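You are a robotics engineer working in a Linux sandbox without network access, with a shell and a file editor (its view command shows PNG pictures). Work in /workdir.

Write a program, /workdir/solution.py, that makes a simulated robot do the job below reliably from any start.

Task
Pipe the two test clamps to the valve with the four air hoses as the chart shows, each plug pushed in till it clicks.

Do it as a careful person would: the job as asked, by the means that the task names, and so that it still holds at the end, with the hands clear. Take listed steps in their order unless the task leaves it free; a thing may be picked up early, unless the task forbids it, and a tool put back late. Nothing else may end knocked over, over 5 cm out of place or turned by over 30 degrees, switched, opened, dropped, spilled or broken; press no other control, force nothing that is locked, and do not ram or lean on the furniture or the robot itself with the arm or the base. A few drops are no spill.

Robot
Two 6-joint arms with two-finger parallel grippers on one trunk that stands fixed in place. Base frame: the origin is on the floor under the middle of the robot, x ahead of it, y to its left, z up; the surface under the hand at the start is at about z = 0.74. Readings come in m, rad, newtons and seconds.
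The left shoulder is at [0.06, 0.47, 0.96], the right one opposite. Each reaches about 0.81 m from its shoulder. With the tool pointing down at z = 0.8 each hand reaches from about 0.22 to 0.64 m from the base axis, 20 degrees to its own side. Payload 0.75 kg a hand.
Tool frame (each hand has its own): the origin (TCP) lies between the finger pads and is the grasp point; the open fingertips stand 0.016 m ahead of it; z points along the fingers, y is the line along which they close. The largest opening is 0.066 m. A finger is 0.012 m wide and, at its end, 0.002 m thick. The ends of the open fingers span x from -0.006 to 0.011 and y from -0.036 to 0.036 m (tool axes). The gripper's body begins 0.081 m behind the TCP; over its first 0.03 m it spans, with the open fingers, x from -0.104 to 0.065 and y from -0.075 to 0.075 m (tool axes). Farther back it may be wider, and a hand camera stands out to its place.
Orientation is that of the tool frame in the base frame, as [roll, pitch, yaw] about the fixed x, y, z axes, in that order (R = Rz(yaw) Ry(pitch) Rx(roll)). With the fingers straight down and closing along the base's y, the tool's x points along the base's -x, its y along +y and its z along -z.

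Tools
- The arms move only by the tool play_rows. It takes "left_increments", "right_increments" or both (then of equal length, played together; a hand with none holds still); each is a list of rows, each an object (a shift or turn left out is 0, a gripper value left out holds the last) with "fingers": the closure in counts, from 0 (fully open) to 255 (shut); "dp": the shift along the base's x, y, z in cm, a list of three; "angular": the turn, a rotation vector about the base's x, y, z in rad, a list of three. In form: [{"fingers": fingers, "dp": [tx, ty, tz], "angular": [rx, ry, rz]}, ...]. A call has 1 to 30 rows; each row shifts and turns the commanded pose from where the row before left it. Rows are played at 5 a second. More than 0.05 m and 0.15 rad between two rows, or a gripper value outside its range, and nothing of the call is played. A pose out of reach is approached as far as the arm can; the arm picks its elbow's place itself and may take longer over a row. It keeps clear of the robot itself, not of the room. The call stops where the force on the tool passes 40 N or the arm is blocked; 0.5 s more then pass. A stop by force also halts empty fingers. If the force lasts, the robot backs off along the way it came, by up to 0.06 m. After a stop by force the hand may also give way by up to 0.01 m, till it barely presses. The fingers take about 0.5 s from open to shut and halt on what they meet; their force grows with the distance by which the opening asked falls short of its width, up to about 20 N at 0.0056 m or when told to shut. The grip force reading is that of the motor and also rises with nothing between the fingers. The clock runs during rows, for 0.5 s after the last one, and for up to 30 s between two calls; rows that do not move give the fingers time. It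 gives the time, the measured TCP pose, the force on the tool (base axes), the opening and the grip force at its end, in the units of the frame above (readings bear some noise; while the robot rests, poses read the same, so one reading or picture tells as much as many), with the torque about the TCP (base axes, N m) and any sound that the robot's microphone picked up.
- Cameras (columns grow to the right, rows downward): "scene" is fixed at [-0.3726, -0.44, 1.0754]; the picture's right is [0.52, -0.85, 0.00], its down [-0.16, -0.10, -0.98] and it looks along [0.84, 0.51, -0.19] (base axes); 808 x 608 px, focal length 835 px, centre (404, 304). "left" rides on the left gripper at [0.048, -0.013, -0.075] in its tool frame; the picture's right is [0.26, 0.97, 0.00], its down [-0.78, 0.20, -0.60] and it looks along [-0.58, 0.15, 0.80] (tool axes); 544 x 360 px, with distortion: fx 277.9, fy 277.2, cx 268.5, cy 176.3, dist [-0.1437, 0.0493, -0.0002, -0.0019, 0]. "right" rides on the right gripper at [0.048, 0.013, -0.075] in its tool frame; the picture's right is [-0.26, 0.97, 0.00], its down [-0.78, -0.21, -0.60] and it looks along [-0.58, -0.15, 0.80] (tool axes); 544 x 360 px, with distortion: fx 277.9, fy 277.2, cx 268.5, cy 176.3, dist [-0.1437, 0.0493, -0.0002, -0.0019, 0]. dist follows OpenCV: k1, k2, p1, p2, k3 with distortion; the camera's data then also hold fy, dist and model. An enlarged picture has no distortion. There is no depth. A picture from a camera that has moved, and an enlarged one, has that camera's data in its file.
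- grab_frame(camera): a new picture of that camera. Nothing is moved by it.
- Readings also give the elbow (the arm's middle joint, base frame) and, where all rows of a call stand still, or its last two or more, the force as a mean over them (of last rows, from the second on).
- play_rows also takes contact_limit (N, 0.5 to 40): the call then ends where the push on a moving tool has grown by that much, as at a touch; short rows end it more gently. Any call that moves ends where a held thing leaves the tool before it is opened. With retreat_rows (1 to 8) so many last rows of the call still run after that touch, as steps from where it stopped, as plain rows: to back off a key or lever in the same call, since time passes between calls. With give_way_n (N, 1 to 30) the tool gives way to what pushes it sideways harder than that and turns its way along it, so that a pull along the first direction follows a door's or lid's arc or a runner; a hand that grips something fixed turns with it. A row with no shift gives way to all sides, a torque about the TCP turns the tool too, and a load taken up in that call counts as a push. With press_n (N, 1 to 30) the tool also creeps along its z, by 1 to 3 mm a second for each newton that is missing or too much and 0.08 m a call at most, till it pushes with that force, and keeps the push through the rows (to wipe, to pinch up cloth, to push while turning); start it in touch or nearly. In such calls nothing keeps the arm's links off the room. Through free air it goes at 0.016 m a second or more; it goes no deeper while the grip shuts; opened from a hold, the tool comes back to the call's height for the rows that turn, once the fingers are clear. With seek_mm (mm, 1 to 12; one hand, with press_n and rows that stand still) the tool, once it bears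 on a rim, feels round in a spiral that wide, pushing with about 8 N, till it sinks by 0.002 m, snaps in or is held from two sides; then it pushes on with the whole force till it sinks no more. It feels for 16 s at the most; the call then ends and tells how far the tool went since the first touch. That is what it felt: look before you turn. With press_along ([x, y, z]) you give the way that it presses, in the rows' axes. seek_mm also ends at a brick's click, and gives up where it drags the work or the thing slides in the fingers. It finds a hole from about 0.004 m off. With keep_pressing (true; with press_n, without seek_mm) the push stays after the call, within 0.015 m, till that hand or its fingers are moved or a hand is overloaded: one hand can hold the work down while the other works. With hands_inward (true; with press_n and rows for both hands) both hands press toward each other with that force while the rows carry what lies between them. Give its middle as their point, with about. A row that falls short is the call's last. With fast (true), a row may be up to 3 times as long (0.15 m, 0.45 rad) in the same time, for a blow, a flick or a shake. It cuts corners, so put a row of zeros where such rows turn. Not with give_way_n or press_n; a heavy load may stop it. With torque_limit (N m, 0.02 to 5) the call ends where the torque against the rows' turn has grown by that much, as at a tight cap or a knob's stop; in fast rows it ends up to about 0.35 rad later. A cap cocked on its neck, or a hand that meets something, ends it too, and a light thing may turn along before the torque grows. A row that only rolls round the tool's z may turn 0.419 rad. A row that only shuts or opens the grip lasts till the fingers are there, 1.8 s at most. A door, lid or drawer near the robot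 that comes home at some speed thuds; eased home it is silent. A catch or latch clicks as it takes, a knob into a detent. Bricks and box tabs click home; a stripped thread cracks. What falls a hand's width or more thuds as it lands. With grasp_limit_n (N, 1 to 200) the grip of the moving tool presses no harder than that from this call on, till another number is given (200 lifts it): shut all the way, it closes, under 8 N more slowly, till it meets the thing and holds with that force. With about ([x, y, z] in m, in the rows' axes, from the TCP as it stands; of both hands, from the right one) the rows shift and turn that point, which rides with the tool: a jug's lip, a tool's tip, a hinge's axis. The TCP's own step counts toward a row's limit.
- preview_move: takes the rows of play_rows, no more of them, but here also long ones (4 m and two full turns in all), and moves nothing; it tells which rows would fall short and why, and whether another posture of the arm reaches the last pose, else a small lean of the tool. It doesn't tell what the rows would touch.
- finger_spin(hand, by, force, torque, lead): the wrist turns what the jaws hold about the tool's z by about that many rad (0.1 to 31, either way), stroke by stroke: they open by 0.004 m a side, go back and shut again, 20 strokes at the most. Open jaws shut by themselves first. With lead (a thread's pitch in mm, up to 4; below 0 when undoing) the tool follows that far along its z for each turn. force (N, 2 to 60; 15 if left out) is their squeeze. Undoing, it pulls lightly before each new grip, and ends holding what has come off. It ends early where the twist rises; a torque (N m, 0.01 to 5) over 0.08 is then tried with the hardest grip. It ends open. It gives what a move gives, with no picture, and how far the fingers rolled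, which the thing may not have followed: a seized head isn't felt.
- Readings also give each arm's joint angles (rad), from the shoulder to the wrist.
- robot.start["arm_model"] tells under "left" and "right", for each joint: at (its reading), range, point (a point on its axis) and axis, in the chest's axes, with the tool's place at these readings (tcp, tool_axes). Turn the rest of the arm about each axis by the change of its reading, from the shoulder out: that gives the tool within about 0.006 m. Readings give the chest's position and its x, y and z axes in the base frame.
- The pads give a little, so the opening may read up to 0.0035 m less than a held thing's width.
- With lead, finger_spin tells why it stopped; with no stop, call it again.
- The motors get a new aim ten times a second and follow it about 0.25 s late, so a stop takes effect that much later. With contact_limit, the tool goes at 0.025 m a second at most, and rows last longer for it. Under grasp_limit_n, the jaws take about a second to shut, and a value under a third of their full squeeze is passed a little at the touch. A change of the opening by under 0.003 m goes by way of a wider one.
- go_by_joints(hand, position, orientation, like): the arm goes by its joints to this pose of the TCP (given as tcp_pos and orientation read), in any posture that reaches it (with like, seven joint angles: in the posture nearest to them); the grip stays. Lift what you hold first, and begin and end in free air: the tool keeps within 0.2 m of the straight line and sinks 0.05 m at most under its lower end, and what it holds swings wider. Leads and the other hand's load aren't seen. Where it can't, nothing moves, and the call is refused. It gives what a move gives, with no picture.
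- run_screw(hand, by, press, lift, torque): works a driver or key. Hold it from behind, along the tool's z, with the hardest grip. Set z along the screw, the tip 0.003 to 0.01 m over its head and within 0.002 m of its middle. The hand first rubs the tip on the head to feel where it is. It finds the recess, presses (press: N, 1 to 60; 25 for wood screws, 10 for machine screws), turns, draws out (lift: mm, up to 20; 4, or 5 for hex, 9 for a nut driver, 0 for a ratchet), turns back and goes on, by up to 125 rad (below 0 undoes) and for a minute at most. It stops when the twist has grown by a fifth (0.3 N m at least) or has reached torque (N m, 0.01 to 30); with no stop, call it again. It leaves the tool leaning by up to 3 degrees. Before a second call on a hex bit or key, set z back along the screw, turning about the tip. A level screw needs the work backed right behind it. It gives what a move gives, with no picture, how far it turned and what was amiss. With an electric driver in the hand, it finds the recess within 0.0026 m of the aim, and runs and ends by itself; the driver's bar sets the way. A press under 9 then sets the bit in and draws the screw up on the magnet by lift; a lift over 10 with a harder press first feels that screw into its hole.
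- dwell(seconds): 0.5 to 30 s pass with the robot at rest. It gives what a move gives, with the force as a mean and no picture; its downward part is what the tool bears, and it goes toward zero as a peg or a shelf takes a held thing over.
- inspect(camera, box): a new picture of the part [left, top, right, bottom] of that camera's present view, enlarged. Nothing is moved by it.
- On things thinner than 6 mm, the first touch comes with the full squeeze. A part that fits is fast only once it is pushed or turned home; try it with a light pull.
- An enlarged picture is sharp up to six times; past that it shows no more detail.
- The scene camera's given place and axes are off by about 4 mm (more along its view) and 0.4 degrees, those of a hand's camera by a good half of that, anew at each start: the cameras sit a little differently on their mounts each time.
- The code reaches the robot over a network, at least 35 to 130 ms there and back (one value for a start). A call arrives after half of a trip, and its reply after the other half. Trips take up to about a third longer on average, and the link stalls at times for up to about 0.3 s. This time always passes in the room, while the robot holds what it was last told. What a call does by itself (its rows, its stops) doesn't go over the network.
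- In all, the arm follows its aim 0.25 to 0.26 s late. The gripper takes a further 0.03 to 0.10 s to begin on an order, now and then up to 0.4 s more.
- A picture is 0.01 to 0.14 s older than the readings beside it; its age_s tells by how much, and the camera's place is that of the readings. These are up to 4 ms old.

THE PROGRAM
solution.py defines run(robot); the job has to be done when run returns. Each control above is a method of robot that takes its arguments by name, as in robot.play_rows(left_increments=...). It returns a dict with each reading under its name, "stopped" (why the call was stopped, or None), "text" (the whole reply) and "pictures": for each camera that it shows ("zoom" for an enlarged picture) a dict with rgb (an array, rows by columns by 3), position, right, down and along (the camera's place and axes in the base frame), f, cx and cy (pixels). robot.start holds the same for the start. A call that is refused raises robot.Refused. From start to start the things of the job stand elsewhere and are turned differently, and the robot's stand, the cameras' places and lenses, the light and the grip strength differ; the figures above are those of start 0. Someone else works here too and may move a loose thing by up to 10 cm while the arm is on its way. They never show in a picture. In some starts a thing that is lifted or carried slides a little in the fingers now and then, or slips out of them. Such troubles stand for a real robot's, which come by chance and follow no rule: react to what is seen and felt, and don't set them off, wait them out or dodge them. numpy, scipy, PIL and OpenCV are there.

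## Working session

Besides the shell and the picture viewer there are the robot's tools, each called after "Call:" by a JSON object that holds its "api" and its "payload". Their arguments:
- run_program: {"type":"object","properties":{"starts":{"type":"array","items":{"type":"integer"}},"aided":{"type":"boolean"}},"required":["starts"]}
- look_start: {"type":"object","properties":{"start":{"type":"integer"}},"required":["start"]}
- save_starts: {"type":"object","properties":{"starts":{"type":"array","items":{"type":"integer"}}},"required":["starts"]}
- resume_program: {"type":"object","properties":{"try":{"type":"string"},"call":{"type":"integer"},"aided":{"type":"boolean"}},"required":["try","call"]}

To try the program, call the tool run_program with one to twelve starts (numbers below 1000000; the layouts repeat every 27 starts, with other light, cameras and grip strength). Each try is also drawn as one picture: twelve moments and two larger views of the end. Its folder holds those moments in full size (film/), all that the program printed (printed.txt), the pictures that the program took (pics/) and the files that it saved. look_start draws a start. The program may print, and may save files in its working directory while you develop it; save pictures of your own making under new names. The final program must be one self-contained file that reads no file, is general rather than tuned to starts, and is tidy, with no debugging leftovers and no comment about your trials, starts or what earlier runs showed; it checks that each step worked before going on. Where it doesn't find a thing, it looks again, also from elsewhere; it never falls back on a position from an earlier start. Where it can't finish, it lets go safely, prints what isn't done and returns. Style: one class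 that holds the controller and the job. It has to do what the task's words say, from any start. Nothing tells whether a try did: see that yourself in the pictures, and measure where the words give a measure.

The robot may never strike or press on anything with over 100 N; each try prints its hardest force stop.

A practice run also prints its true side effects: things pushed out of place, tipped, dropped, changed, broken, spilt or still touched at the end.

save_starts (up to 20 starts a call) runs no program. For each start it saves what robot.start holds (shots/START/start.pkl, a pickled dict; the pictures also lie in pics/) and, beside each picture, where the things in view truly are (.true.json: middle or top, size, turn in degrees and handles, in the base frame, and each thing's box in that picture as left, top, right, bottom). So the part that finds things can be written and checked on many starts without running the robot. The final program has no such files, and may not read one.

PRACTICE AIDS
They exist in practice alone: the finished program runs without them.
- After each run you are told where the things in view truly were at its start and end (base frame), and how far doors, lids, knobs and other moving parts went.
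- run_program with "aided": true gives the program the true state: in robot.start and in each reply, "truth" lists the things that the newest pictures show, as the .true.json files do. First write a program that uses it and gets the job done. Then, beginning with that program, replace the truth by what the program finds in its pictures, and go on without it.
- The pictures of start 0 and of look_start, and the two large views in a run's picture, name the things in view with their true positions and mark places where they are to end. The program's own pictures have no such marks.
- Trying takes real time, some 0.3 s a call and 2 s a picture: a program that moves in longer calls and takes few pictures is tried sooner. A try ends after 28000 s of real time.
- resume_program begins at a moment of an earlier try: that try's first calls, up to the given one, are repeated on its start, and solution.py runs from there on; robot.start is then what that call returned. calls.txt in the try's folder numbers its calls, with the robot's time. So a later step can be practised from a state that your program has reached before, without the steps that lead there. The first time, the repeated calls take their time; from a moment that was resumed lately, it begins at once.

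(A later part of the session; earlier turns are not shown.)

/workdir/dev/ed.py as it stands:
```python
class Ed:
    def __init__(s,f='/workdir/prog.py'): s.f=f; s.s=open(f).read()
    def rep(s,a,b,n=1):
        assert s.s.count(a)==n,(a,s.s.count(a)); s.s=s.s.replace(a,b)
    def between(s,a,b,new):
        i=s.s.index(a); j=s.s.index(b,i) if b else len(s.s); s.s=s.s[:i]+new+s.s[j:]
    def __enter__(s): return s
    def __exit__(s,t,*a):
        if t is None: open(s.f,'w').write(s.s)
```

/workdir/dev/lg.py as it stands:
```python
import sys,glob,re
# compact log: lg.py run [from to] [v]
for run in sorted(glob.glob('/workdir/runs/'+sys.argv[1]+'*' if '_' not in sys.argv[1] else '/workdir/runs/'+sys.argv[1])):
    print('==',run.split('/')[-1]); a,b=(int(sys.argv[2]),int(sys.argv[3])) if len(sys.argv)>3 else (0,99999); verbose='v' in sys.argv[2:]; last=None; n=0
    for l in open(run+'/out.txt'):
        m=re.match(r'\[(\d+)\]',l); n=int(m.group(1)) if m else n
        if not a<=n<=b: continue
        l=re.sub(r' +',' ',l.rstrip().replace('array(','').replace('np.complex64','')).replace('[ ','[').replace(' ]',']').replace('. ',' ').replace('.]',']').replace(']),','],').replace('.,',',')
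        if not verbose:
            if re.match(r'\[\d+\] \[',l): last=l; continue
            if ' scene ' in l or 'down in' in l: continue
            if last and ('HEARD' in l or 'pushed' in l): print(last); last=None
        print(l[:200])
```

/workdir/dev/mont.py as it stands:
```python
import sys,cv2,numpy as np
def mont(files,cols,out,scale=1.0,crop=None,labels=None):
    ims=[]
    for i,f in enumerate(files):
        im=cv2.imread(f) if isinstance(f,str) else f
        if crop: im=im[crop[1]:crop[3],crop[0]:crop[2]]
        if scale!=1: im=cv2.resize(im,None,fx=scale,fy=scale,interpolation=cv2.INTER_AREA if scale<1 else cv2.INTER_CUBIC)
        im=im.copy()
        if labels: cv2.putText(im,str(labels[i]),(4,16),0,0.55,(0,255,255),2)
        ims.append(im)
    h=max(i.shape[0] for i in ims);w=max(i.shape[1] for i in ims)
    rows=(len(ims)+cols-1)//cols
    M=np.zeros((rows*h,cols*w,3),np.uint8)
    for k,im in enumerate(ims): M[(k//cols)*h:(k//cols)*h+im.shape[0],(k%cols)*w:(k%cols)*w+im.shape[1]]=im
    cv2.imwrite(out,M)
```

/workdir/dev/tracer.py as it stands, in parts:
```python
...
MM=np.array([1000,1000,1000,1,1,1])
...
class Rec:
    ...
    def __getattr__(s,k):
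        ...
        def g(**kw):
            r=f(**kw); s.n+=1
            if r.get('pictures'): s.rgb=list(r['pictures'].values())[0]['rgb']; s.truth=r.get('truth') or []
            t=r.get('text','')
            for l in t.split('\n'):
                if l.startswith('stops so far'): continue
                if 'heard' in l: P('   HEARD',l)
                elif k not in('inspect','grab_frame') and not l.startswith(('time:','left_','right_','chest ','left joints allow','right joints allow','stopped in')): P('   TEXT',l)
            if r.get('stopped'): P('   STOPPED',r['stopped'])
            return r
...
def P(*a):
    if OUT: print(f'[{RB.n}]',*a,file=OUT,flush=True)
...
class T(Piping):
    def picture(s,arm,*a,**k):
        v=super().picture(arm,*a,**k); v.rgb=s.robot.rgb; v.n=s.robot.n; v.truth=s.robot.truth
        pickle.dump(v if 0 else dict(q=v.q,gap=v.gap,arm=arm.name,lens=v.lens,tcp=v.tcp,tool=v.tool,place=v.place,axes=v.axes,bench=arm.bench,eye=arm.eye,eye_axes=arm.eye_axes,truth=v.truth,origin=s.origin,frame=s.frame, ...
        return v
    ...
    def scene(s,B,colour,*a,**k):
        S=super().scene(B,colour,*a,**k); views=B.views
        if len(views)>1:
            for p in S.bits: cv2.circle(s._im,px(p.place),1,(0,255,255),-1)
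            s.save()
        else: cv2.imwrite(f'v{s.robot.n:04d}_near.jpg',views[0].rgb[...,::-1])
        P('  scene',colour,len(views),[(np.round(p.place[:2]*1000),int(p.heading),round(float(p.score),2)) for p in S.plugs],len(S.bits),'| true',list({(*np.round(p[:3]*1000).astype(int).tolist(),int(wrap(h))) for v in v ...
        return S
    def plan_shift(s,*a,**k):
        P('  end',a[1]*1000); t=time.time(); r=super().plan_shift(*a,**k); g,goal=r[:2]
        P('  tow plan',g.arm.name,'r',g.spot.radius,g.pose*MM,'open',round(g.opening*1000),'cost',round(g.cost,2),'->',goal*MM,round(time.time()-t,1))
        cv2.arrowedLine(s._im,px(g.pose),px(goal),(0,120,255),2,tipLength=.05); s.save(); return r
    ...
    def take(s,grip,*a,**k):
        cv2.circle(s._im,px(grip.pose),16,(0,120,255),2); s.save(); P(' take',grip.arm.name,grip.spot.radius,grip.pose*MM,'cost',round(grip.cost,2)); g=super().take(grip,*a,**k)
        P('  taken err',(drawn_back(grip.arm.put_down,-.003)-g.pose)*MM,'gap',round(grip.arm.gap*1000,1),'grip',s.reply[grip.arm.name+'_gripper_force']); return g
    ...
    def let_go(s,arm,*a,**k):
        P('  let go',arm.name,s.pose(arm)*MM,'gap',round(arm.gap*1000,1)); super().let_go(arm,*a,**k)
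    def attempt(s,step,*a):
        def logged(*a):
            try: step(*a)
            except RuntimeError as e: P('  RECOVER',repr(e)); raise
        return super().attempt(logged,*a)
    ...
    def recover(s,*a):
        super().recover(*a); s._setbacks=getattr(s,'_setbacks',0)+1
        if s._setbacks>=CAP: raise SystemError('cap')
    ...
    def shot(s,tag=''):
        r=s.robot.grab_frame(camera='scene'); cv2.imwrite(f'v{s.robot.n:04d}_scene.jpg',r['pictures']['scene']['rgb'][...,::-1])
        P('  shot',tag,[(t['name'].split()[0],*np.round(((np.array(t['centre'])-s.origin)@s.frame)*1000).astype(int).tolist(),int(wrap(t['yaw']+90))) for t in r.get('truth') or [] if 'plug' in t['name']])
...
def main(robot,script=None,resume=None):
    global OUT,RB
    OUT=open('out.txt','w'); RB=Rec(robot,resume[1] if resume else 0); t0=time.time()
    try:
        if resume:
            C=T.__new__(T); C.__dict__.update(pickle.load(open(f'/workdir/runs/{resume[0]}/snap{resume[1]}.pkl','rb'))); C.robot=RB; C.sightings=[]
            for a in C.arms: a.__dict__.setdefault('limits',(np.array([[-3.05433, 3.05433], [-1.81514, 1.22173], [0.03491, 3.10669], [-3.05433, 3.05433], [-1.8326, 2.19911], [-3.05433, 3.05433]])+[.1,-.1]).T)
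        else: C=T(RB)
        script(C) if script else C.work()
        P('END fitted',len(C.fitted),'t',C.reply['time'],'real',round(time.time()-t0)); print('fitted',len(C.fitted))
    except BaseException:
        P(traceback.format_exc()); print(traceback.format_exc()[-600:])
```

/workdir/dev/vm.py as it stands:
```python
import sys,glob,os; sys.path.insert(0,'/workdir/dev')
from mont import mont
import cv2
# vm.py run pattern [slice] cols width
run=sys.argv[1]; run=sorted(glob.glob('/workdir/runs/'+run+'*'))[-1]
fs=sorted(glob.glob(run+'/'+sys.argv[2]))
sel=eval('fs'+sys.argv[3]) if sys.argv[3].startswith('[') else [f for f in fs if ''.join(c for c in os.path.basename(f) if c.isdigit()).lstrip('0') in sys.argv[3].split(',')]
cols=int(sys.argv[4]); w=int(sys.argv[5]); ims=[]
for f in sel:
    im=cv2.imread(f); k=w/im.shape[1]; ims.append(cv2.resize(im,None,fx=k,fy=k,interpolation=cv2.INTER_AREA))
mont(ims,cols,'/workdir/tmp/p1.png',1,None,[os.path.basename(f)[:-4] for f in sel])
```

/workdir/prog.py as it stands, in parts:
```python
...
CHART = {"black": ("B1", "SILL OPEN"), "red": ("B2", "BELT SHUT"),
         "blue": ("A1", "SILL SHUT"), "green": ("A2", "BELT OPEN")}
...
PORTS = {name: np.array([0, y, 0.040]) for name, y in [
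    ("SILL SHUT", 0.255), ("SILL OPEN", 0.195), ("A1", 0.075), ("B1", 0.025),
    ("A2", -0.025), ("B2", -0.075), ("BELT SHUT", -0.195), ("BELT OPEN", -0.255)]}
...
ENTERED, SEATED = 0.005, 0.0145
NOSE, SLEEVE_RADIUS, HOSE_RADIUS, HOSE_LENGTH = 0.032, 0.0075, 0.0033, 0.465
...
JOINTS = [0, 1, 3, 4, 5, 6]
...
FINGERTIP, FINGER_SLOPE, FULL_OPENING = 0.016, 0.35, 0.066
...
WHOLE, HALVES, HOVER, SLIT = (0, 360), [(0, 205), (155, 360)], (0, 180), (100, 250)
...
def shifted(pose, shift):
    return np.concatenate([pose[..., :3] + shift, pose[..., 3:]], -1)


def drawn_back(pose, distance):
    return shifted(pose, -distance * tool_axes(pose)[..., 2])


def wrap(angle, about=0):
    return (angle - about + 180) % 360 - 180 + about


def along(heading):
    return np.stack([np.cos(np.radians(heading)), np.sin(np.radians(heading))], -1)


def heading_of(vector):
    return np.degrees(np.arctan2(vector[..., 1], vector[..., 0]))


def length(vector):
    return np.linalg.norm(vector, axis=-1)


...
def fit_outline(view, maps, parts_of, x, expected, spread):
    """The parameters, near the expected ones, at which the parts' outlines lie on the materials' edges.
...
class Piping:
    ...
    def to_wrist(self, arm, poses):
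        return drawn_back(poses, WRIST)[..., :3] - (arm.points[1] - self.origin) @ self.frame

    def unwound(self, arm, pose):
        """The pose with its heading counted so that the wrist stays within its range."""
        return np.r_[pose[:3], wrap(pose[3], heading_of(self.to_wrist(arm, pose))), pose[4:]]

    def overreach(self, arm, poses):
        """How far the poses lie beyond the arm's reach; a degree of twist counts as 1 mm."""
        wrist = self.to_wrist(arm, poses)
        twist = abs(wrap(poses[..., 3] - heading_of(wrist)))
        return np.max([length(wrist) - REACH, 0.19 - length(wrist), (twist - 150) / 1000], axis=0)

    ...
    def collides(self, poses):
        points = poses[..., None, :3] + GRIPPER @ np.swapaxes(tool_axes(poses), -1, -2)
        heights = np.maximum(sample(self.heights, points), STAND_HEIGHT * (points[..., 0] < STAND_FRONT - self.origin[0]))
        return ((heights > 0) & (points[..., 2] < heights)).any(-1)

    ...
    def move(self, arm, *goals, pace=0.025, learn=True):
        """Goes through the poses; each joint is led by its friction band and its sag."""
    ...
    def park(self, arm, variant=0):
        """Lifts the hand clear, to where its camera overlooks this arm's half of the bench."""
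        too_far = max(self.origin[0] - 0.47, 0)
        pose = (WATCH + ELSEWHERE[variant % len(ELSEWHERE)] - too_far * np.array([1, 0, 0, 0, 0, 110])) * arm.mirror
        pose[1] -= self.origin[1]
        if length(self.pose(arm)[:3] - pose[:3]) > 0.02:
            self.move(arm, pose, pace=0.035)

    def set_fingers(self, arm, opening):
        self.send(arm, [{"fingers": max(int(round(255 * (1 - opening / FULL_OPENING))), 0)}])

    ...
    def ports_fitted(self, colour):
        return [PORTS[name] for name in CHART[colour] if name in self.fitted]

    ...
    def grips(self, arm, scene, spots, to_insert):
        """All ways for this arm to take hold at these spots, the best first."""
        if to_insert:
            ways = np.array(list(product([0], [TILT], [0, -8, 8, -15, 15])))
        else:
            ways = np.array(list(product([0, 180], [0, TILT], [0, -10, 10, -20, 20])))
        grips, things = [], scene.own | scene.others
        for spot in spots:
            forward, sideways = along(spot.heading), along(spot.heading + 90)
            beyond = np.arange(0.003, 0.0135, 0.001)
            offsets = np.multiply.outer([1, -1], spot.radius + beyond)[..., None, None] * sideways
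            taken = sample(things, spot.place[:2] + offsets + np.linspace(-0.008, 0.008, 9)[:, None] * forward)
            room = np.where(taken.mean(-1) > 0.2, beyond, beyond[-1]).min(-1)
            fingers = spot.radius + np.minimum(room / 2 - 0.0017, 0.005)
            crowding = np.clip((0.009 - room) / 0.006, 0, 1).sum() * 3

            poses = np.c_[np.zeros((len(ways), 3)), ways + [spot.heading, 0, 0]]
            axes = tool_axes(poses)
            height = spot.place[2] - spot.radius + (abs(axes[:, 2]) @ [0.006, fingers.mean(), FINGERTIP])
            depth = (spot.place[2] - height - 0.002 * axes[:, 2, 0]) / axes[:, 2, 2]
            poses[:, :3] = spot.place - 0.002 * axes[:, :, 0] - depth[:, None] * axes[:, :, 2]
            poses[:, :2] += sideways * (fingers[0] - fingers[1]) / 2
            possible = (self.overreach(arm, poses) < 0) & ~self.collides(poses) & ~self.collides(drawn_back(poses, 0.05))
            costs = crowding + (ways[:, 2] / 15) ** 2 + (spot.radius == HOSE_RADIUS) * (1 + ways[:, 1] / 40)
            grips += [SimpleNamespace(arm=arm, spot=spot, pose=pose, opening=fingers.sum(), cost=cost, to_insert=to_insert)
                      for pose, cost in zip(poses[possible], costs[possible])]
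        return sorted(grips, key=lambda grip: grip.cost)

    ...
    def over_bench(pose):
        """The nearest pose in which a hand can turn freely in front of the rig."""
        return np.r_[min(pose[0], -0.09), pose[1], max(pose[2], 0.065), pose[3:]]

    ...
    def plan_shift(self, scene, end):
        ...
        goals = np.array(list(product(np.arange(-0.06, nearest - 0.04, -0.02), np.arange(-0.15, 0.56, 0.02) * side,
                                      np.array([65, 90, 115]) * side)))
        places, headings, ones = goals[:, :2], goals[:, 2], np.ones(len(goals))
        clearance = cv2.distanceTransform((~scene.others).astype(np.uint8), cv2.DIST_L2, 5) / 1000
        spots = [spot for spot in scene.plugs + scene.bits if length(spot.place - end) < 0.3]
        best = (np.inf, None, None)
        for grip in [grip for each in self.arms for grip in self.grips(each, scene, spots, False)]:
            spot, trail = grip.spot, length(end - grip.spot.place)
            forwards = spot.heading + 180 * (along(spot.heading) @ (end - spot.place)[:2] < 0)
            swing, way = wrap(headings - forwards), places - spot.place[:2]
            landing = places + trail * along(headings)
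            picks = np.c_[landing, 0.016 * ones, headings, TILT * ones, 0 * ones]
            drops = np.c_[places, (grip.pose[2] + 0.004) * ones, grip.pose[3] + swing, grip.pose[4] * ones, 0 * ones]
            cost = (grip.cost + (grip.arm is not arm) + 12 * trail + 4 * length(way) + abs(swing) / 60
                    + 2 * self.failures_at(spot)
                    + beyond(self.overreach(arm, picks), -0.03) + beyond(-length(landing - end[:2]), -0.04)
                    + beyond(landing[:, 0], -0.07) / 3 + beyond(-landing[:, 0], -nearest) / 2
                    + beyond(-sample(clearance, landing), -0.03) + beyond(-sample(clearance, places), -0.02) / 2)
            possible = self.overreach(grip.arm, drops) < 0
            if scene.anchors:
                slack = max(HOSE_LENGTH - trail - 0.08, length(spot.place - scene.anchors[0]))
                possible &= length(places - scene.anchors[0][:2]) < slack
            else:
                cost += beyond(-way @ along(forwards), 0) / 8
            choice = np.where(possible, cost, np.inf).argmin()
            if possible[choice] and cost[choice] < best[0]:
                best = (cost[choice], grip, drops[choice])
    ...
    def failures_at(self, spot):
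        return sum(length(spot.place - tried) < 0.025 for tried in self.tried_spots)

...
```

View /workdir/tmp/p1.png

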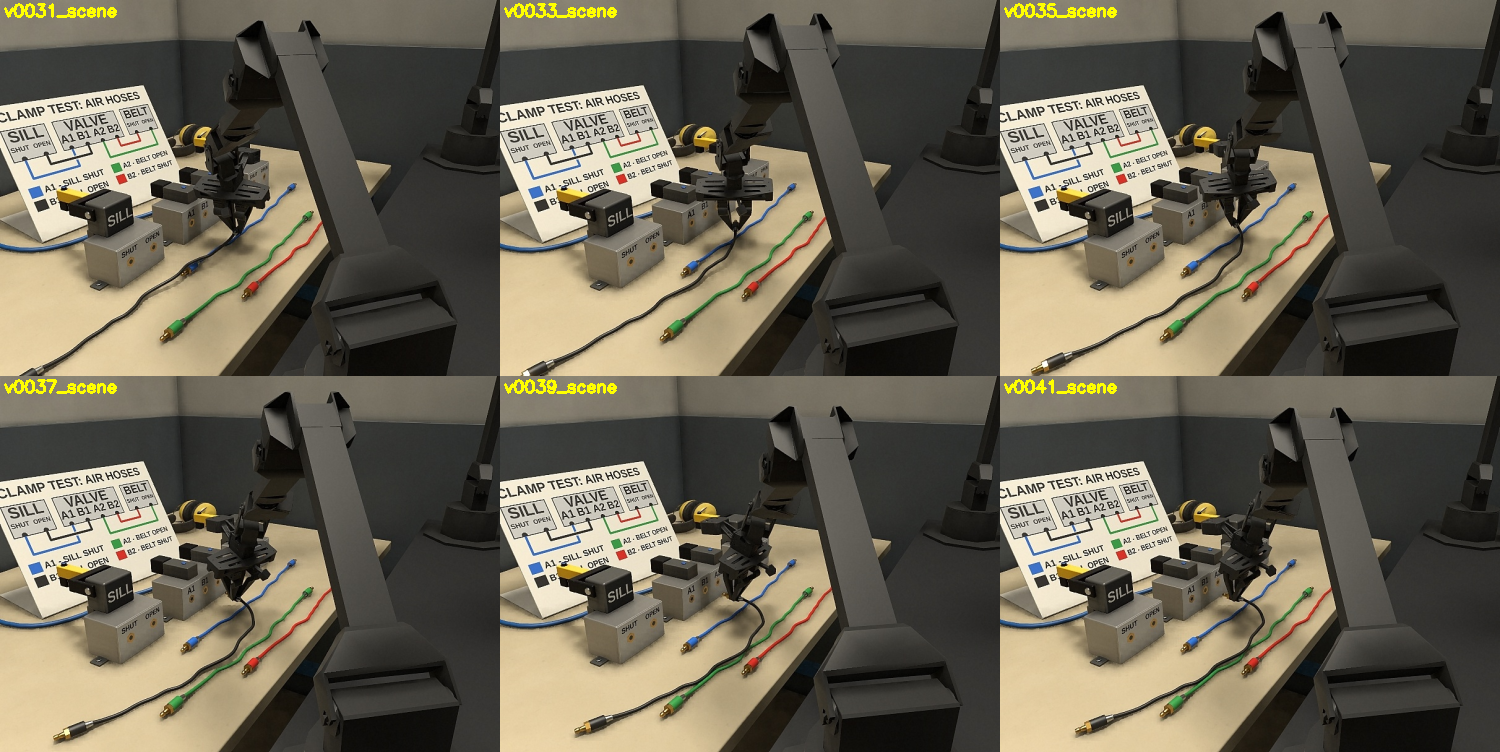

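```bash
cd /workdir/dev; cat > e1.py <<'E'
from ed import Ed
with Ed() as e:
    # mount calibration
    e.rep("ENTERED, SEATED = 0.005, 0.0145","ENTERED, SEATED = 0.004, 0.0145")
    e.rep("""    + [(x, y, -0.08) for x in np.linspace(-0.035, 0.035, 5) for y in np.linspace(-0.075, 0.075, 11)]""",
          """    + [(x * (0.035 - abs(y) / 5), y, -0.08) for x in np.linspace(-1, 1, 5) for y in np.linspace(-0.075, 0.075, 11)]""")
    e.rep("TILT = 20\n","""FINGER_END = np.array([(0.002 + x * (0.006 + 0.24 * d), y * (0.002 + 0.38 * d), FINGERTIP - d)
                       for d in (0, 0.012) for x in (-1, 1) for y in (0, 1)])
TILT = 25
""")
    e.rep("ROW_VIEW = np","BARE_VIEWS = np.array([[-0.07, 0.5, 0.2, 90, -25, 0], [-0.1, 0.56, 0.12, 90, -15, 0]])\nROW_VIEW = np")
    e.rep("""            eye=(camera["position"] - tcp) @ tool,""","""            mount=(camera["position"] - tcp) @ tool,""")
    e.rep("""        arm.aim = arm.q
        return arm""","""        arm.aim, arm.eye = arm.q, arm.mount
        return arm""")
    e.rep("""data["position"] - tool @ arm.eye, tool""","""data["position"] - tool @ arm.mount, tool""")
    e.rep("bias=np.array([0, -0.0005 * side, 0.0008])","bias=np.array([0, -0.0005 * side, 0.001])")
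    e.rep("""    @staticmethod
    def brass_spots(view):""",'''    def find_fingertips(self, arm):
        """Corrects the camera's place on the hand by where it sees the fingertips against the bare bench."""
        def parts(x):
            end = FINGER_END + [0, view.gap / 2, 0]
            return [("sleeve", view.tcp + (x + end * [1, side, 1]) @ view.tool.T) for side in (1, -1)]

        self.set_fingers(arm, 0.045)
        for pose in BARE_VIEWS:
            self.move(arm, pose * arm.mirror, pace=0.035)
            view = self.picture(arm, HOVER)
            dark = np.clip((np.percentile(view.light, 80) - view.light - 0.3) / 1.2, 0, 1)
            x, found = fit_outline(view, {"sleeve": dark, "brass": 0 * dark}, parts, np.zeros(3), 0, np.full(3, 0.004))
            if found > 0.5:
                arm.eye = arm.eye - x
                break
        self.set_fingers(arm, FULL_OPENING)

    @staticmethod
    def brass_spots(view):''')
    e.rep("""            self.set_fingers(arm, FULL_OPENING)
            self.park(arm)
            from_above""","""            self.find_fingertips(arm)
            self.park(arm)
            from_above""")
    e.rep("np.r_[0.002, 0, 0.0103, TILT, 0, PORTS[name]]","np.r_[0.002, 0, 0.011, TILT, 0, PORTS[name]]")
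    e.rep("self.collides(shifted(mouth, [SEATED - 0.004, 0, 0]))","self.collides(shifted(mouth, [SEATED - 0.008, 0, 0]))")
    # laying
    e.between("LAYING = np","SET_ASIDE",'''LAYING = np.array([[-0.03, 0.38, 0.5, -88, 42, 0], [-0.035, 0.32, 0.45, -88, 42, 0], [-0.045, 0.19, 0.36, -88, 35, 0],
                   [-0.055, 0.08, 0.24, -88, 30, 0], [-0.065, 0.01, 0.14, -88, TILT, 0], [-0.075, 0, 0.06, -85, TILT, 0]])
''')
    e.rep("abs(way[3:]).max() / 7)","abs(way[3:]).max() / (280 * pace))")
    e.rep("""        self.move(arm, *laying[1:], pace=0.02)
""","""        self.move(arm, *laying[1:], pace=0.02)
        self.move(arm, np.r_[laying[-1, :3], 0, TILT, 0], pace=0.012)
""")
    e.rep("SET_ASIDE = np.array([-0.1, 0.03, 0.025, -90, TILT, 0])","SET_ASIDE = np.array([-0.07, 0, 0.018, -20, TILT, 0])")
    # fetch
    e.rep("""        self.move(arm, drawn_back(self.pose(arm), 0.04))
        self.check_hold""","""        self.move(arm, shifted(self.pose(arm), [0, 0, 0.04]))
        self.check_hold""")
    e.rep("""                slack = max(HOSE_LENGTH - trail - 0.08, length(spot.place - scene.anchors[0]))
                possible &= length(places - scene.anchors[0][:2]) < slack
""","""                possible &= length(drops[:, :3] - scene.anchors[0]) < self.leash(scene, spot, end)
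""")
    e.rep("""        return [PORTS[name] for name in CHART[colour] if name in self.fitted]""",
          """        return [PORTS[name] for name in CHART[colour] if name in self.fitted]""")
    e.rep("""        own, anchors = bench.masks[colour], self.ports_fitted(colour)
""","""        own, anchors = bench.masks[colour], [port - [PLUG_END, 0, 0] for port in self.ports_fitted(colour)]
""")
    e.rep("length(centre - anchor[:2]) > 0.15 for","length(centre - anchor[:2]) > 0.15 for")
    e.rep("ENTERED, SEATED = 0.004, 0.0145","ENTERED, SEATED, PLUG_END = 0.004, 0.0145, 0.035")
    e.rep("HOSE_LENGTH = 0.032, 0.0075, 0.0033, 0.465","HOSE_LENGTH = 0.032, 0.0075, 0.0033, 0.45")
    e.between("    def shift(self","    def lay_out",'''    @staticmethod
    def leash(scene, spot, end):
        """How far from its fitted plug this spot of a hose may be taken without drawing it taut."""
        return max(HOSE_LENGTH - length(end - spot.place) - 0.1, 0.88 * length(spot.place - scene.anchors[0]))

    def shift(self, scene, end):
        """Carries the end of a hose to a free place within its arm's reach."""
        planned, goal = self.plan_shift(scene, end)
        arm = self.take(planned, scene.colour).arm
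        trail = end - planned.spot.place
        lift = [0, 0, min(0.04 + 0.55 * length(trail), 0.15), 0, 110 * trail[:2] @ along(planned.pose[3]), 0]
        path = np.array([self.over_bench(pose + lift) for pose in (arm.put_down, goal)])
        for anchor in scene.anchors:
            ways = path[:, :3] - anchor
            room = np.sqrt(np.maximum(self.leash(scene, planned.spot, end) ** 2 - ways[:, 2] ** 2, 0.06 ** 2))
            path[:, :2] = anchor[:2] + ways[:, :2] * np.minimum(room / length(ways[:, :2]), 1)[:, None]
        self.move(arm, *path, goal, pace=0.018)
        self.let_go(arm)

''')
E
python3 e1.py; cd ..; python3 - <<'E'
import sys; sys.path[:0]=['/workdir','/workdir/dev']
import prog
E
sed -i "s/            for a in C.arms: a.__dict__.setdefault('limits'/            for a in C.arms: a.__dict__.setdefault('mount',a.eye); a.__dict__.setdefault('limits'/" dev/tracer.py
grep -n "ROUND\|ATTEMPT\|HEARD.*pop" runs/035_start9/out.txt | tail -12; grep -n "ROUND\|ATTEMPT" runs/025_start3/out.txt | head -12; tail -3 runs/035_start9/calls.txt; grep -n "" runs/035_start9/calls.txt | sed -n '574,580p'
```

```text
255:[473] ATTEMPT plug_in ['green', 'A2']
265:[485] ROUND t 574 fitted 6
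267:[491] ATTEMPT shift ['green']
276:[512] ROUND t 610 fitted 6
278:[517] ATTEMPT plug_in ['green', 'A2']
308:[575] ROUND t 694 fitted 7
310:[581] ATTEMPT shift ['green']
319:[601]    HEARD heard: pop
320:[604] ROUND t 739 fitted 7
322:[609] ATTEMPT shift ['green']
331:[632] ROUND t 784 fitted 7
333:[637] ATTEMPT plug_in ['green', 'BELT OPEN']
2:[28] ROUND t 51 fitted 0
7:[32] ATTEMPT plug_in ['red', 'B2']
36:[86] ROUND t 116 fitted 1
42:[91] ATTEMPT plug_in ['red', 'BELT SHUT']
69:[140] ROUND t 166 fitted 2
73:[145] ATTEMPT plug_in ['blue', 'A1']
101:[196] ROUND t 231 fitted 3
106:[201] ATTEMPT plug_in ['black', 'B1']
134:[253] ROUND t 299 fitted 4
140:[258] ATTEMPT plug_in ['black', 'SILL OPEN']
179:[325] ROUND t 363 fitted 5
182:[330] ATTEMPT shift ['blue']
687 837.3 s play_rows
688 838.3 s play_rows
689 842.2 s play_rows
574:574 691.8 s play_rows
575:575 693.7 s play_rows
576:576 694.9 s play_rows
577:577 698.1 s play_rows
578:578 698.1 s inspect
579:579 698.3 s inspect
580:580 698.4 s inspect
```

```bash
cd /workdir; sed -i 's/0.0075, 0.0033, 0.45$/0.0075, 0.0033, 0.465/' prog.py; cat > dev/rounds.py <<'E'
import sys; sys.path[:0]=['/workdir','/workdir/dev']
import tracer
from tracer import *
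def make(n,shots=True):
    def script(C):
        if shots:
            mv=C.move
            def move(arm,*goals,**k):
                if k.get('pace')==0.018:
                    C.shot('before')
                    for g in goals: mv(arm,g,**k); P('   at',C.pose(arm)*MM,arm.force); C.shot()
                else: mv(arm,*goals,**k)
            C.move=move; C.snap=lambda: None
        for i in range(n):
            if len(C.fitted)==8: break
            if not C.attempt(C.do_step,0): C.recover()
        C.shot('end')
    return script
E
cat > solution.py <<'E'
import sys; sys.path[:0]=['/workdir','/workdir/dev']
import tracer, rounds
def run(robot): tracer.main(robot,rounds.make(2),resume=('035_start9',575))
E
```

```text
(no output)
```

Call:
{"api": "resume_program", "payload": {"try": "035_start9", "call": 575, "aided": true}}

```text
start 9: the program ran to its end; ended at 799 s after 75 calls; force stops 0; side effects: none; picture: runs/043_start9/film.png
truly, at the start (base frame, m): blue air hose middle [0.48, 0.019, 0.746]; blue hose plug middle [0.486, 0.257, 0.747], turned 1.0 degrees; blue hose plug middle [0.483, -0.219, 0.747], turned 178.0 degrees; black air hose middle [0.37, 0.085, 0.743]; black hose plug middle [0.335, 0.32, 0.747], turned 10.0 degrees; black hose plug middle [0.417, -0.149, 0.747], turned -170.0 degrees; green air hose middle [0.458, 0.093, 0.743]; green hose plug middle [0.431, 0.329, 0.747], turned 5.0 degrees; green hose plug middle [0.516, -0.137, 0.747], turned -164.0 degrees; red air hose middle [0.348, 0.012, 0.743]; red hose plug middle [0.329, 0.249, 0.747], turned 6.0 degrees; red hose plug middle [0.377, -0.225, 0.747], turned -174.0 degrees
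truly, at the end (base frame, m): blue air hose middle [0.401, 0.226, 0.762]; blue hose plug middle [0.521, 0.135, 0.78], turned -90.0 degrees; blue hose plug middle [0.521, 0.315, 0.78], turned -90.0 degrees; black air hose middle [0.401, 0.17, 0.76]; black hose plug middle [0.521, 0.085, 0.78], turned -90.0 degrees; black hose plug middle [0.521, 0.255, 0.78], turned -91.0 degrees; green air hose middle [0.412, 0.083, 0.761]; green hose plug middle [0.531, 0.204, 0.748], turned 125.0 degrees; green hose plug middle [0.518, 0.035, 0.78], turned 87.0 degrees; red air hose middle [0.398, -0.079, 0.76]; red hose plug middle [0.521, -0.136, 0.78], turned -88.0 degrees; red hose plug middle [0.521, -0.015, 0.78], turned -89.0 degrees
Setback: the right arm fell short.
fitted 7
```

```bash
cd /workdir; python3 dev/lg.py 043_start9; python3 dev/vm.py 043_start9 'v*scene.jpg' '[:6]' 3 500
```

```text
== 043_start9
[575] ROUND t 694 fitted 7
[581] ATTEMPT shift ['green']
[581] end [-488.9 65.6 3.3]
[581] tow plan right r 0.0033 [-243.6 -5.9 16 163.8 0 0] open 16 cost 1.0 -> [-200 -30 20 295 0 0] 0.9
[581] take right 0.0033 [-243.6 -5.9 16 163.8 0 0] cost 1.0
[586] close [-234.8 -2.9 17.2 178.2 0 -10] open 16 cost 1.44
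[588] close [-232.6 -2.3 17.2 -176.3 0 -10] open 16 cost 1.44
[601] taken err [1 1.9 3.6 359.9 -0.2 -0.3] gap 3.8 grip 32.9
[602] shot before [('blue', -8, 67, 40, 0), ('blue', -4, 247, 40, 0), ('black', -8, 17, 40, 0), ('black', -5, 187, 40, -1), ('green', -312, -2, -180, -103), ('green', -9, -33, 40, 1), ('red', -12, -20
[603] at [-195.9 -51.1 155 182.1 27.6 -9.7] [6 7.1 -2.7]
[604] shot [('blue', -8, 67, 40, 0), ('blue', -4, 247, 40, 0), ('black', -8, 17, 40, 0), ('black', -5, 187, 40, -1), ('green', -302, -66, -56, -102), ('green', -9, -33, 41, -7), ('red', -12, -204, 40,
[606] at [-186.3 -89.3 152.3 -61.4 28.7 0.9] [4.6 -1.4 -4.3]
[607] shot [('blue', -8, 67, 40, 0), ('blue', -4, 247, 40, 0), ('black', -8, 17, 40, 0), ('black', -5, 187, 40, -1), ('green', -182, 39, 11, -7), ('green', -10, -34, 42, -28), ('red', -12, -204, 40, 2
[608] at [-205.7 -31.5 25.8 -65.1 0.1 0.4] [1.6 2.8 2.2]
[609] shot [('blue', -8, 67, 40, 0), ('blue', -4, 247, 40, 0), ('black', -8, 17, 40, 0), ('black', -5, 187, 40, -1), ('green', -8, 93, 8, 51), ('green', -10, -34, 40, 11), ('red', -12, -204, 40, 2), (
[609] let go right [-205.7 -31.5 25.8 -65.1 0.1 0.4] gap 3.8
[613] ROUND t 749 fitted 7
[618] ATTEMPT shift ['green']
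[618] end [-8 111 7.5]
[618] tow plan right r 0.0033 [-212.9 -26.1 16 141.2 0 0] open 15 cost 1.0 -> [-180 -50 20 115 0 0] 1.0
[618] take right 0.0033 [-212.9 -26.1 16 141.2 0 0] cost 1.0
[623] close [-199.8 -24 17.2 -158.9 0 -10] open 16 cost 1.44
[625] close [-199.9 -23.7 17.2 -163.3 0 -10] open 16 cost 1.44
[638] taken err [0.5 1.3 3.7 360.2 -0.2 -0.1] gap 3.8 grip 32.9
[639] shot before [('blue', -8, 67, 40, 0), ('blue', -4, 247, 40, 0), ('black', -8, 17, 40, 0), ('black', -5, 187, 40, -1), ('green', -1, 105, 8, -148), ('green', -10, -33, 40, 5), ('red', -12, -204, 
[640] at [-119.6 -21.2 168.7 197.3 -7.4 -9.8] [-7.5 -10.8 -3.8]
[641] shot [('blue', -8, 67, 40, 0), ('blue', -4, 247, 40, 0), ('black', -8, 17, 40, 0), ('black', -5, 187, 40, -1), ('green', -11, 105, 8, -148), ('green', -10, -33, 41, -42), ('red', -12, -204, 40, 
[642] at [-142.4 -73.5 146.4 116.7 -6.5 0.5] [7.1 8.2 -6.4]
[643] shot [('blue', -8, 67, 40, 0), ('blue', -4, 247, 40, 0), ('black', -8, 17, 40, 0), ('black', -5, 187, 40, -1), ('green', -6, 81, 9, 80), ('green', -10, -34, 42, -69), ('red', -12, -204, 40, 2), 
[644] at [-183.1 -52.9 31.6 115.3 0.7 0.1] [2.2 2 3.1]
[645] shot [('blue', -8, 67, 40, 0), ('blue', -4, 247, 40, 0), ('black', -8, 17, 40, 0), ('black', -5, 187, 40, -1), ('green', 0, 103, 7, 65), ('green', -11, -34, 40, 134), ('red', -12, -204, 40, 2), 
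[645] let go right [-183.1 -52.9 31.6 115.3 0.7 0.1] gap 3.8
[649] TEXT right hand out of reach, approached as far as the arm can: row 1 (row 1: the arm can't take that pose from this posture; short by 0.0 m and 0.052 rad)
[649] RECOVER RuntimeError('the right arm fell short')
[650] shot end [('blue', -8, 67, 40, 0), ('blue', -4, 247, 40, 0), ('black', -8, 17, 40, 0), ('black', -5, 187, 40, -1), ('green', 4, 136, 8, -145), ('green', -12, -33, 40, 177), ('red', -12, -204, 40
[650] END fitted 7 t 798.6 real 201
```

View /workdir/tmp/p1.png

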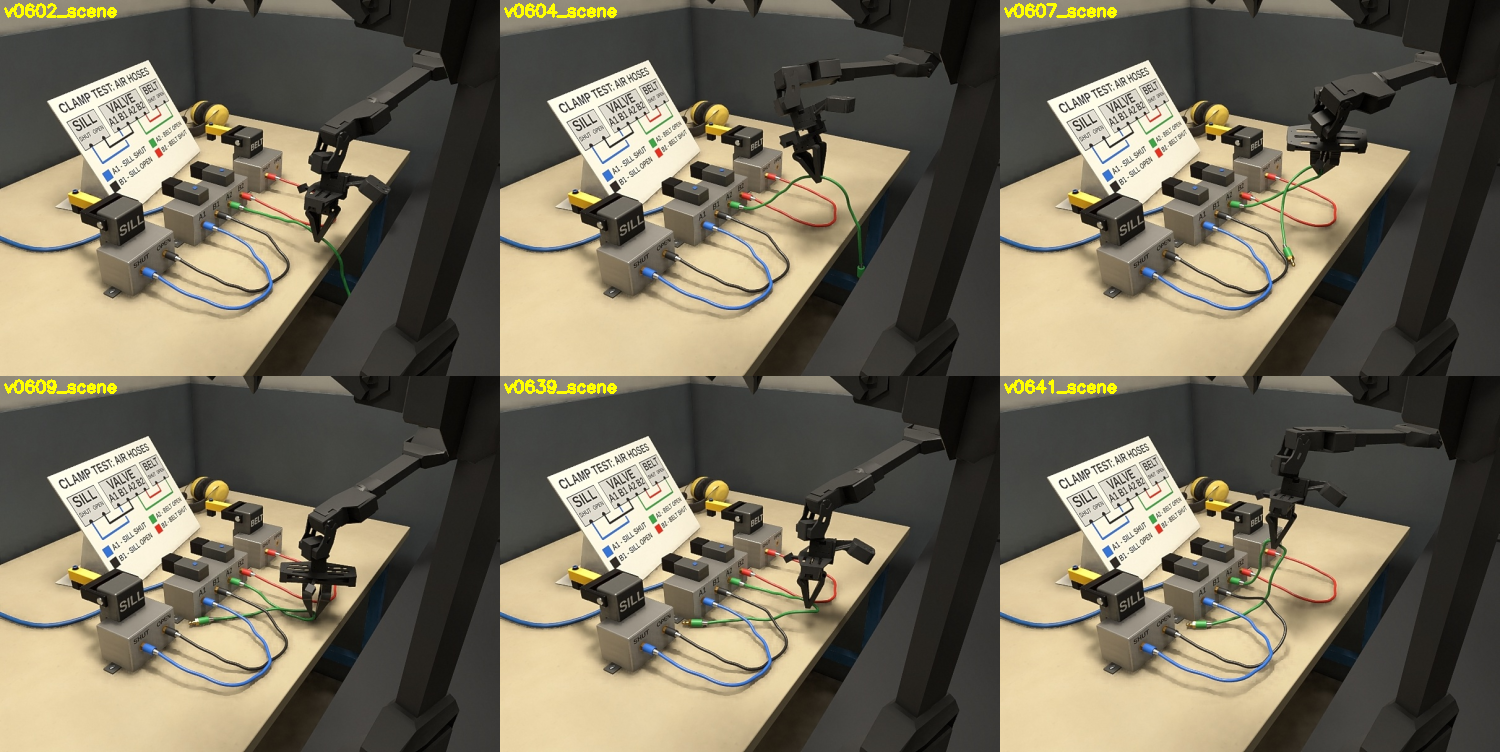

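```bash
cd /workdir/dev; cat > e2.py <<'E'
from ed import Ed
with Ed() as e:
    e.rep("product([0, 180], [0, TILT], [0, -10, 10, -20, 20])","product([0, 180], [0, TILT, -20], [0, -10, 10, -20, 20])")
    e.rep("(1 + ways[:, 1] / 40)","(1 + abs(ways[:, 1]) / 40)")
    e.rep("""            forwards = spot.heading + 180 * (along(spot.heading) @ (end - spot.place)[:2] < 0)
            swing, way = wrap(headings - forwards), places - spot.place[:2]
""","""            ahead = along(spot.heading) @ (end - spot.place)[:2]
            forwards = spot.heading + 180 * (ahead < 0)
            swing, way = wrap(headings - forwards), places - spot.place[:2]
            turned = self.unwound(grip.arm, grip.pose)[3] + swing
""")
    e.rep("grip.pose[3] + swing, grip.pose[4] * ones","turned, grip.pose[4] * ones")
    e.rep("+ 12 * trail + 4 * length(way) + abs(swing) / 60\n                    + 2 * self.failures_at(spot)","+ 12 * trail + 20 * (trail - abs(ahead))\n                    + 4 * length(way) + abs(swing) / 60 + 2 * self.failures_at(spot)")
    e.rep("possible = self.overreach(grip.arm, drops) < 0","possible = (self.overreach(grip.arm, drops) < 0) & ~self.collides(drops)\n            possible &= abs(turned - heading_of(self.to_wrist(grip.arm, drops))) < 150")
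with Ed('/workdir/dev/tracer.py') as e:
    e.rep("""            if r.get('stopped'): P(""","""            if 'out of reach' in t: P('   JOINTS',r['left_joint angles'],r['right_joint angles'])
            if r.get('stopped'): P(""")
E
python3 e2.py
```

```text
(no output)
```

Call:
{"api": "resume_program", "payload": {"try": "035_start9", "call": 575, "aided": true}}

```text
start 9: the program ran to its end; ended at 789 s after 70 calls; force stops 0; side effects: none; picture: runs/044_start9/film.png
truly, at the start (base frame, m): blue air hose middle [0.48, 0.019, 0.746]; blue hose plug middle [0.486, 0.257, 0.747], turned 1.0 degrees; blue hose plug middle [0.483, -0.219, 0.747], turned 178.0 degrees; black air hose middle [0.37, 0.085, 0.743]; black hose plug middle [0.335, 0.32, 0.747], turned 10.0 degrees; black hose plug middle [0.417, -0.149, 0.747], turned -170.0 degrees; green air hose middle [0.458, 0.093, 0.743]; green hose plug middle [0.431, 0.329, 0.747], turned 5.0 degrees; green hose plug middle [0.516, -0.137, 0.747], turned -164.0 degrees; red air hose middle [0.348, 0.012, 0.743]; red hose plug middle [0.329, 0.249, 0.747], turned 6.0 degrees; red hose plug middle [0.377, -0.225, 0.747], turned -174.0 degrees
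truly, at the end (base frame, m): blue air hose middle [0.401, 0.226, 0.762]; blue hose plug middle [0.521, 0.135, 0.78], turned -90.0 degrees; blue hose plug middle [0.521, 0.315, 0.78], turned -90.0 degrees; black air hose middle [0.401, 0.167, 0.76]; black hose plug middle [0.521, 0.085, 0.78], turned -90.0 degrees; black hose plug middle [0.521, 0.255, 0.78], turned -91.0 degrees; green air hose middle [0.321, 0.031, 0.721]; green hose plug middle [0.237, -0.043, 0.554], turned -133.0 degrees; green hose plug middle [0.519, 0.035, 0.78], turned -92.0 degrees; red air hose middle [0.398, -0.079, 0.76]; red hose plug middle [0.521, -0.136, 0.78], turned -88.0 degrees; red hose plug middle [0.521, -0.015, 0.78], turned -89.0 degrees
fitted 7
```

```bash
cd /workdir; python3 dev/lg.py 044_start9 | sed -E "s/\('(blue|black|red)'[^)]*\),? ?//g"; python3 dev/vm.py 044_start9 'v*scene.jpg' '[:6]' 3 500
```

```text
== 044_start9
[575] ROUND t 694 fitted 7
[581] ATTEMPT shift ['green']
[581] end [-488 68.4 3.3]
[581] tow plan right r 0.0033 [-239.6 -7.1 16 343.6 0 0] open 16 cost 1.0 -> [-200 -30 20 115 0 0] 4.3
[581] take right 0.0033 [-239.6 -7.1 16 343.6 0 0] cost 1.0
[585] close [-239.9 -8.1 17.2 350.1 0 10] open 16 cost 1.44
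[598] taken err [0.8 2 3.3 -359.6 0.5 0.5] gap 4.2 grip 32.7
[599] shot before [('green', -323, 8, -173, -121), ('green', -9, -34, 40, 0), ('red', -12, -204
[600] at [-184.9 -39.5 164.7 -9.7 -27.6 11] [7.4 8.7 -0.8]
[601] shot [('green', -296, -43, -37, -110), ('green', -9, -34, 40, 1), ('red', -12, -204, 40, 
[602] at [-189.2 -89.2 172.8 112.9 -27.7 1.9] [0.1 -8.2 -3.7]
[603] shot [('green', -267, -209, -5, 27), ('green', -10, -35, 42, -20), ('red', -12, -204, 40,
[604] at [-211 -40.1 19.5 114.6 -0.8 2.7] [-1.5 -3.9 19.4]
[605] shot [('green', -297, -241, -59, -6), ('green', -10, -33, 40, 0), ('red', -12, -204, 40, 
[605] let go right [-211 -40.1 19.5 114.6 -0.8 2.7] gap 4.1
[609] ROUND t 739 fitted 7
[615] ATTEMPT shift ['green']
[615] end [-473.3 -117.3 3.3]
[615] tow plan right r 0.0033 [-239.5 -6.5 17.2 25.9 0 10] open 16 cost 1.44 -> [-200 -30 21.2 115 0 0] 3.2
[615] take right 0.0033 [-239.5 -6.5 17.2 25.9 0 10] cost 1.44
[619] close [-240 -1.5 17.2 36.7 0 10] open 16 cost 1.44
[633] taken err [-0.1 1.3 4 0.1 0.4 0.1] gap 4.4 grip 32.7
[634] shot before [('green', -314, -35, -176, -51), ('green', -10, -33, 40, 0), ('red', -12, -2
[635] at [-215.2 -94.9 143.4 35.2 -28.2 8.4] [8.1 4.3 -7.4]
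[636] shot [('green', -311, -160, -56, -16), ('green', -11, -34, 42, -23), ('red', -12, -204, 4
[637] at [-193.3 -87.6 172.2 113.5 -28.3 1.1] [2.2 -7.3 -5.9]
[638] shot [('green', -270, -197, -13, 20), ('green', -11, -35, 43, -35), ('red', -12, -204, 40
[639] at [-213.5 -32.7 20.9 115.3 -0 1.8] [1.1 1.1 2.2]
[640] shot [('green', -300, -210, -79, -5), ('green', -11, -33, 40, 0), ('red', -12, -204, 40, 
[640] let go right [-213.5 -32.7 20.9 115.3 -0 1.8] gap 4.4
[645] shot end [('green', -293, -117, -181, -44), ('green', -11, -33, 40, -2), ('red', -12, -20
[645] END fitted 7 t 788.9 real 153
```

View /workdir/tmp/p1.png

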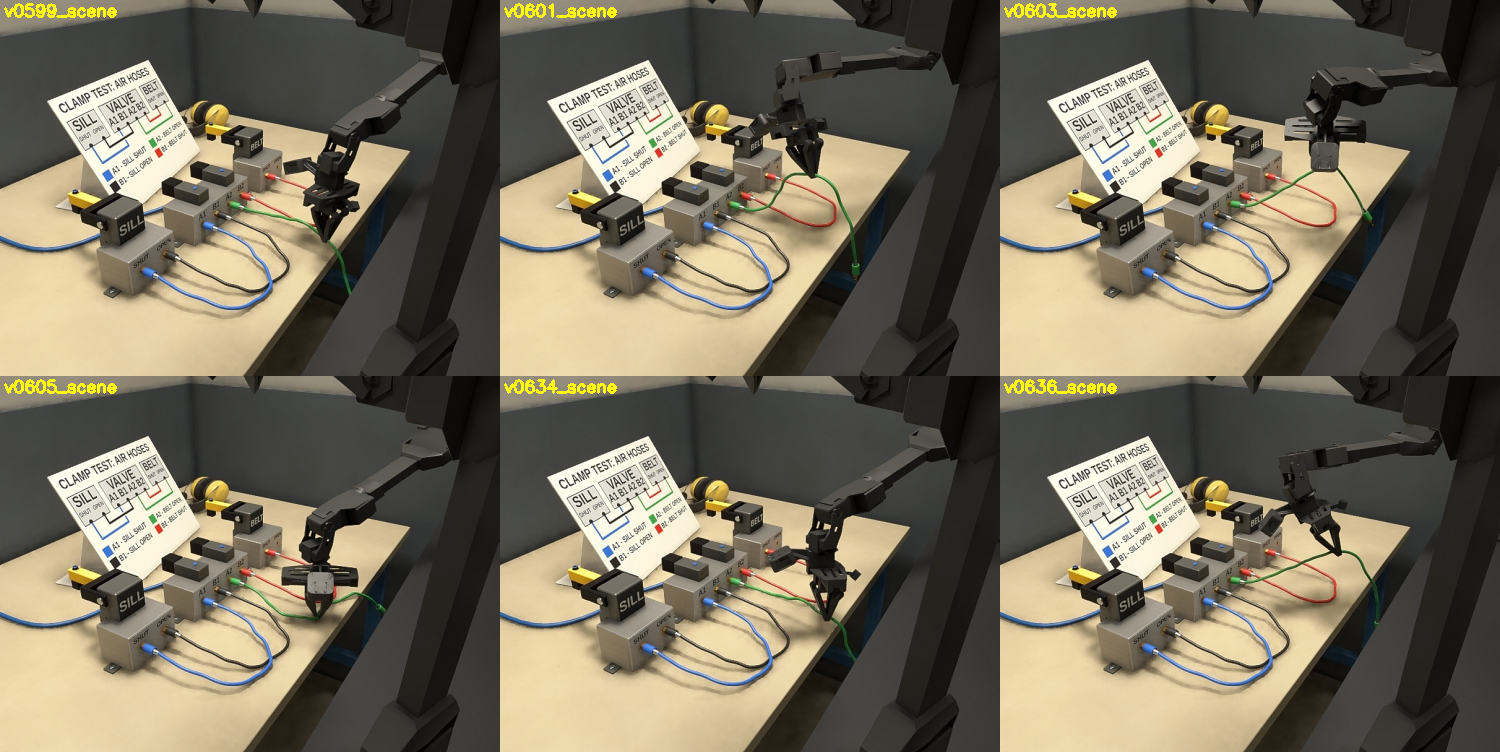

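```bash
cd /workdir/dev; cat > e3.py <<'E'
from ed import Ed
with Ed() as e:
    e.rep("""                possible &= length(drops[:, :3] - scene.anchors[0]) < self.leash(scene, spot, end)
""","""                possible &= length(drops[:, :3] - scene.anchors[0]) < self.leash(scene, spot, end)
                cost += 150 * trail * length(places - self.at_ease(scene, HOSE_LENGTH - trail))
""")
    e.rep('''    @staticmethod
    def leash(''','''    @staticmethod
    def at_ease(scene, distance):
        """Where a hose that curves outwards from its fitted plug lies at this distance along it."""
        bend = min(distance / BEND_RADIUS, np.radians(105))
        way = BEND_RADIUS * np.array([-np.sin(bend), 1 - np.cos(bend)]) + (distance - BEND_RADIUS * bend) * along(75)
        return scene.anchors[0][:2] + way * [1, scene.arm.side]

    @staticmethod
    def leash(''')
    e.rep("NOSE, SLEEVE_RADIUS, HOSE_RADIUS, HOSE_LENGTH = 0.032, 0.0075, 0.0033, 0.465","NOSE, SLEEVE_RADIUS = 0.032, 0.0075\nHOSE_RADIUS, HOSE_LENGTH, BEND_RADIUS = 0.0033, 0.465, 0.115")
    e.rep("""        trail = end - planned.spot.place
        lift = [0, 0, min(0.04 + 0.55 * length(trail), 0.15), 0, 110 * trail[:2] @ along(planned.pose[3]), 0]
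        path = np.array([self.over_bench(pose + lift) for pose in (arm.put_down, goal)])
""","""        lift = [0, 0, min(0.04 + 0.55 * length(end - planned.spot.place), 0.16)]
        path = np.array([self.over_bench(shifted(pose, lift)) for pose in (arm.put_down, goal)])
        if end[0] < self.edge:
            path[1, 0] = -0.09
""")
E
python3 e3.py
```

```text
(no output)
```

Call:
{"api": "resume_program", "payload": {"try": "035_start9", "call": 575, "aided": true}}

```text
start 9: the program ran to its end; ended at 790 s after 68 calls; force stops 0; side effects: none; picture: runs/045_start9/film.png
truly, at the start (base frame, m): blue air hose middle [0.48, 0.019, 0.746]; blue hose plug middle [0.486, 0.257, 0.747], turned 1.0 degrees; blue hose plug middle [0.483, -0.219, 0.747], turned 178.0 degrees; black air hose middle [0.37, 0.085, 0.743]; black hose plug middle [0.335, 0.32, 0.747], turned 10.0 degrees; black hose plug middle [0.417, -0.149, 0.747], turned -170.0 degrees; green air hose middle [0.458, 0.093, 0.743]; green hose plug middle [0.431, 0.329, 0.747], turned 5.0 degrees; green hose plug middle [0.516, -0.137, 0.747], turned -164.0 degrees; red air hose middle [0.348, 0.012, 0.743]; red hose plug middle [0.329, 0.249, 0.747], turned 6.0 degrees; red hose plug middle [0.377, -0.225, 0.747], turned -174.0 degrees
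truly, at the end (base frame, m): blue air hose middle [0.401, 0.226, 0.762]; blue hose plug middle [0.521, 0.135, 0.78], turned -90.0 degrees; blue hose plug middle [0.521, 0.315, 0.78], turned -90.0 degrees; black air hose middle [0.401, 0.167, 0.76]; black hose plug middle [0.521, 0.085, 0.78], turned -90.0 degrees; black hose plug middle [0.521, 0.255, 0.78], turned -91.0 degrees; green air hose middle [0.404, -0.1, 0.765]; green hose plug middle [0.471, -0.296, 0.748], turned -142.0 degrees; green hose plug middle [0.521, 0.034, 0.78], turned -88.0 degrees; red air hose middle [0.398, -0.078, 0.76]; red hose plug middle [0.521, -0.136, 0.78], turned -89.0 degrees; red hose plug middle [0.521, -0.015, 0.78], turned -90.0 degrees
fitted 7
```

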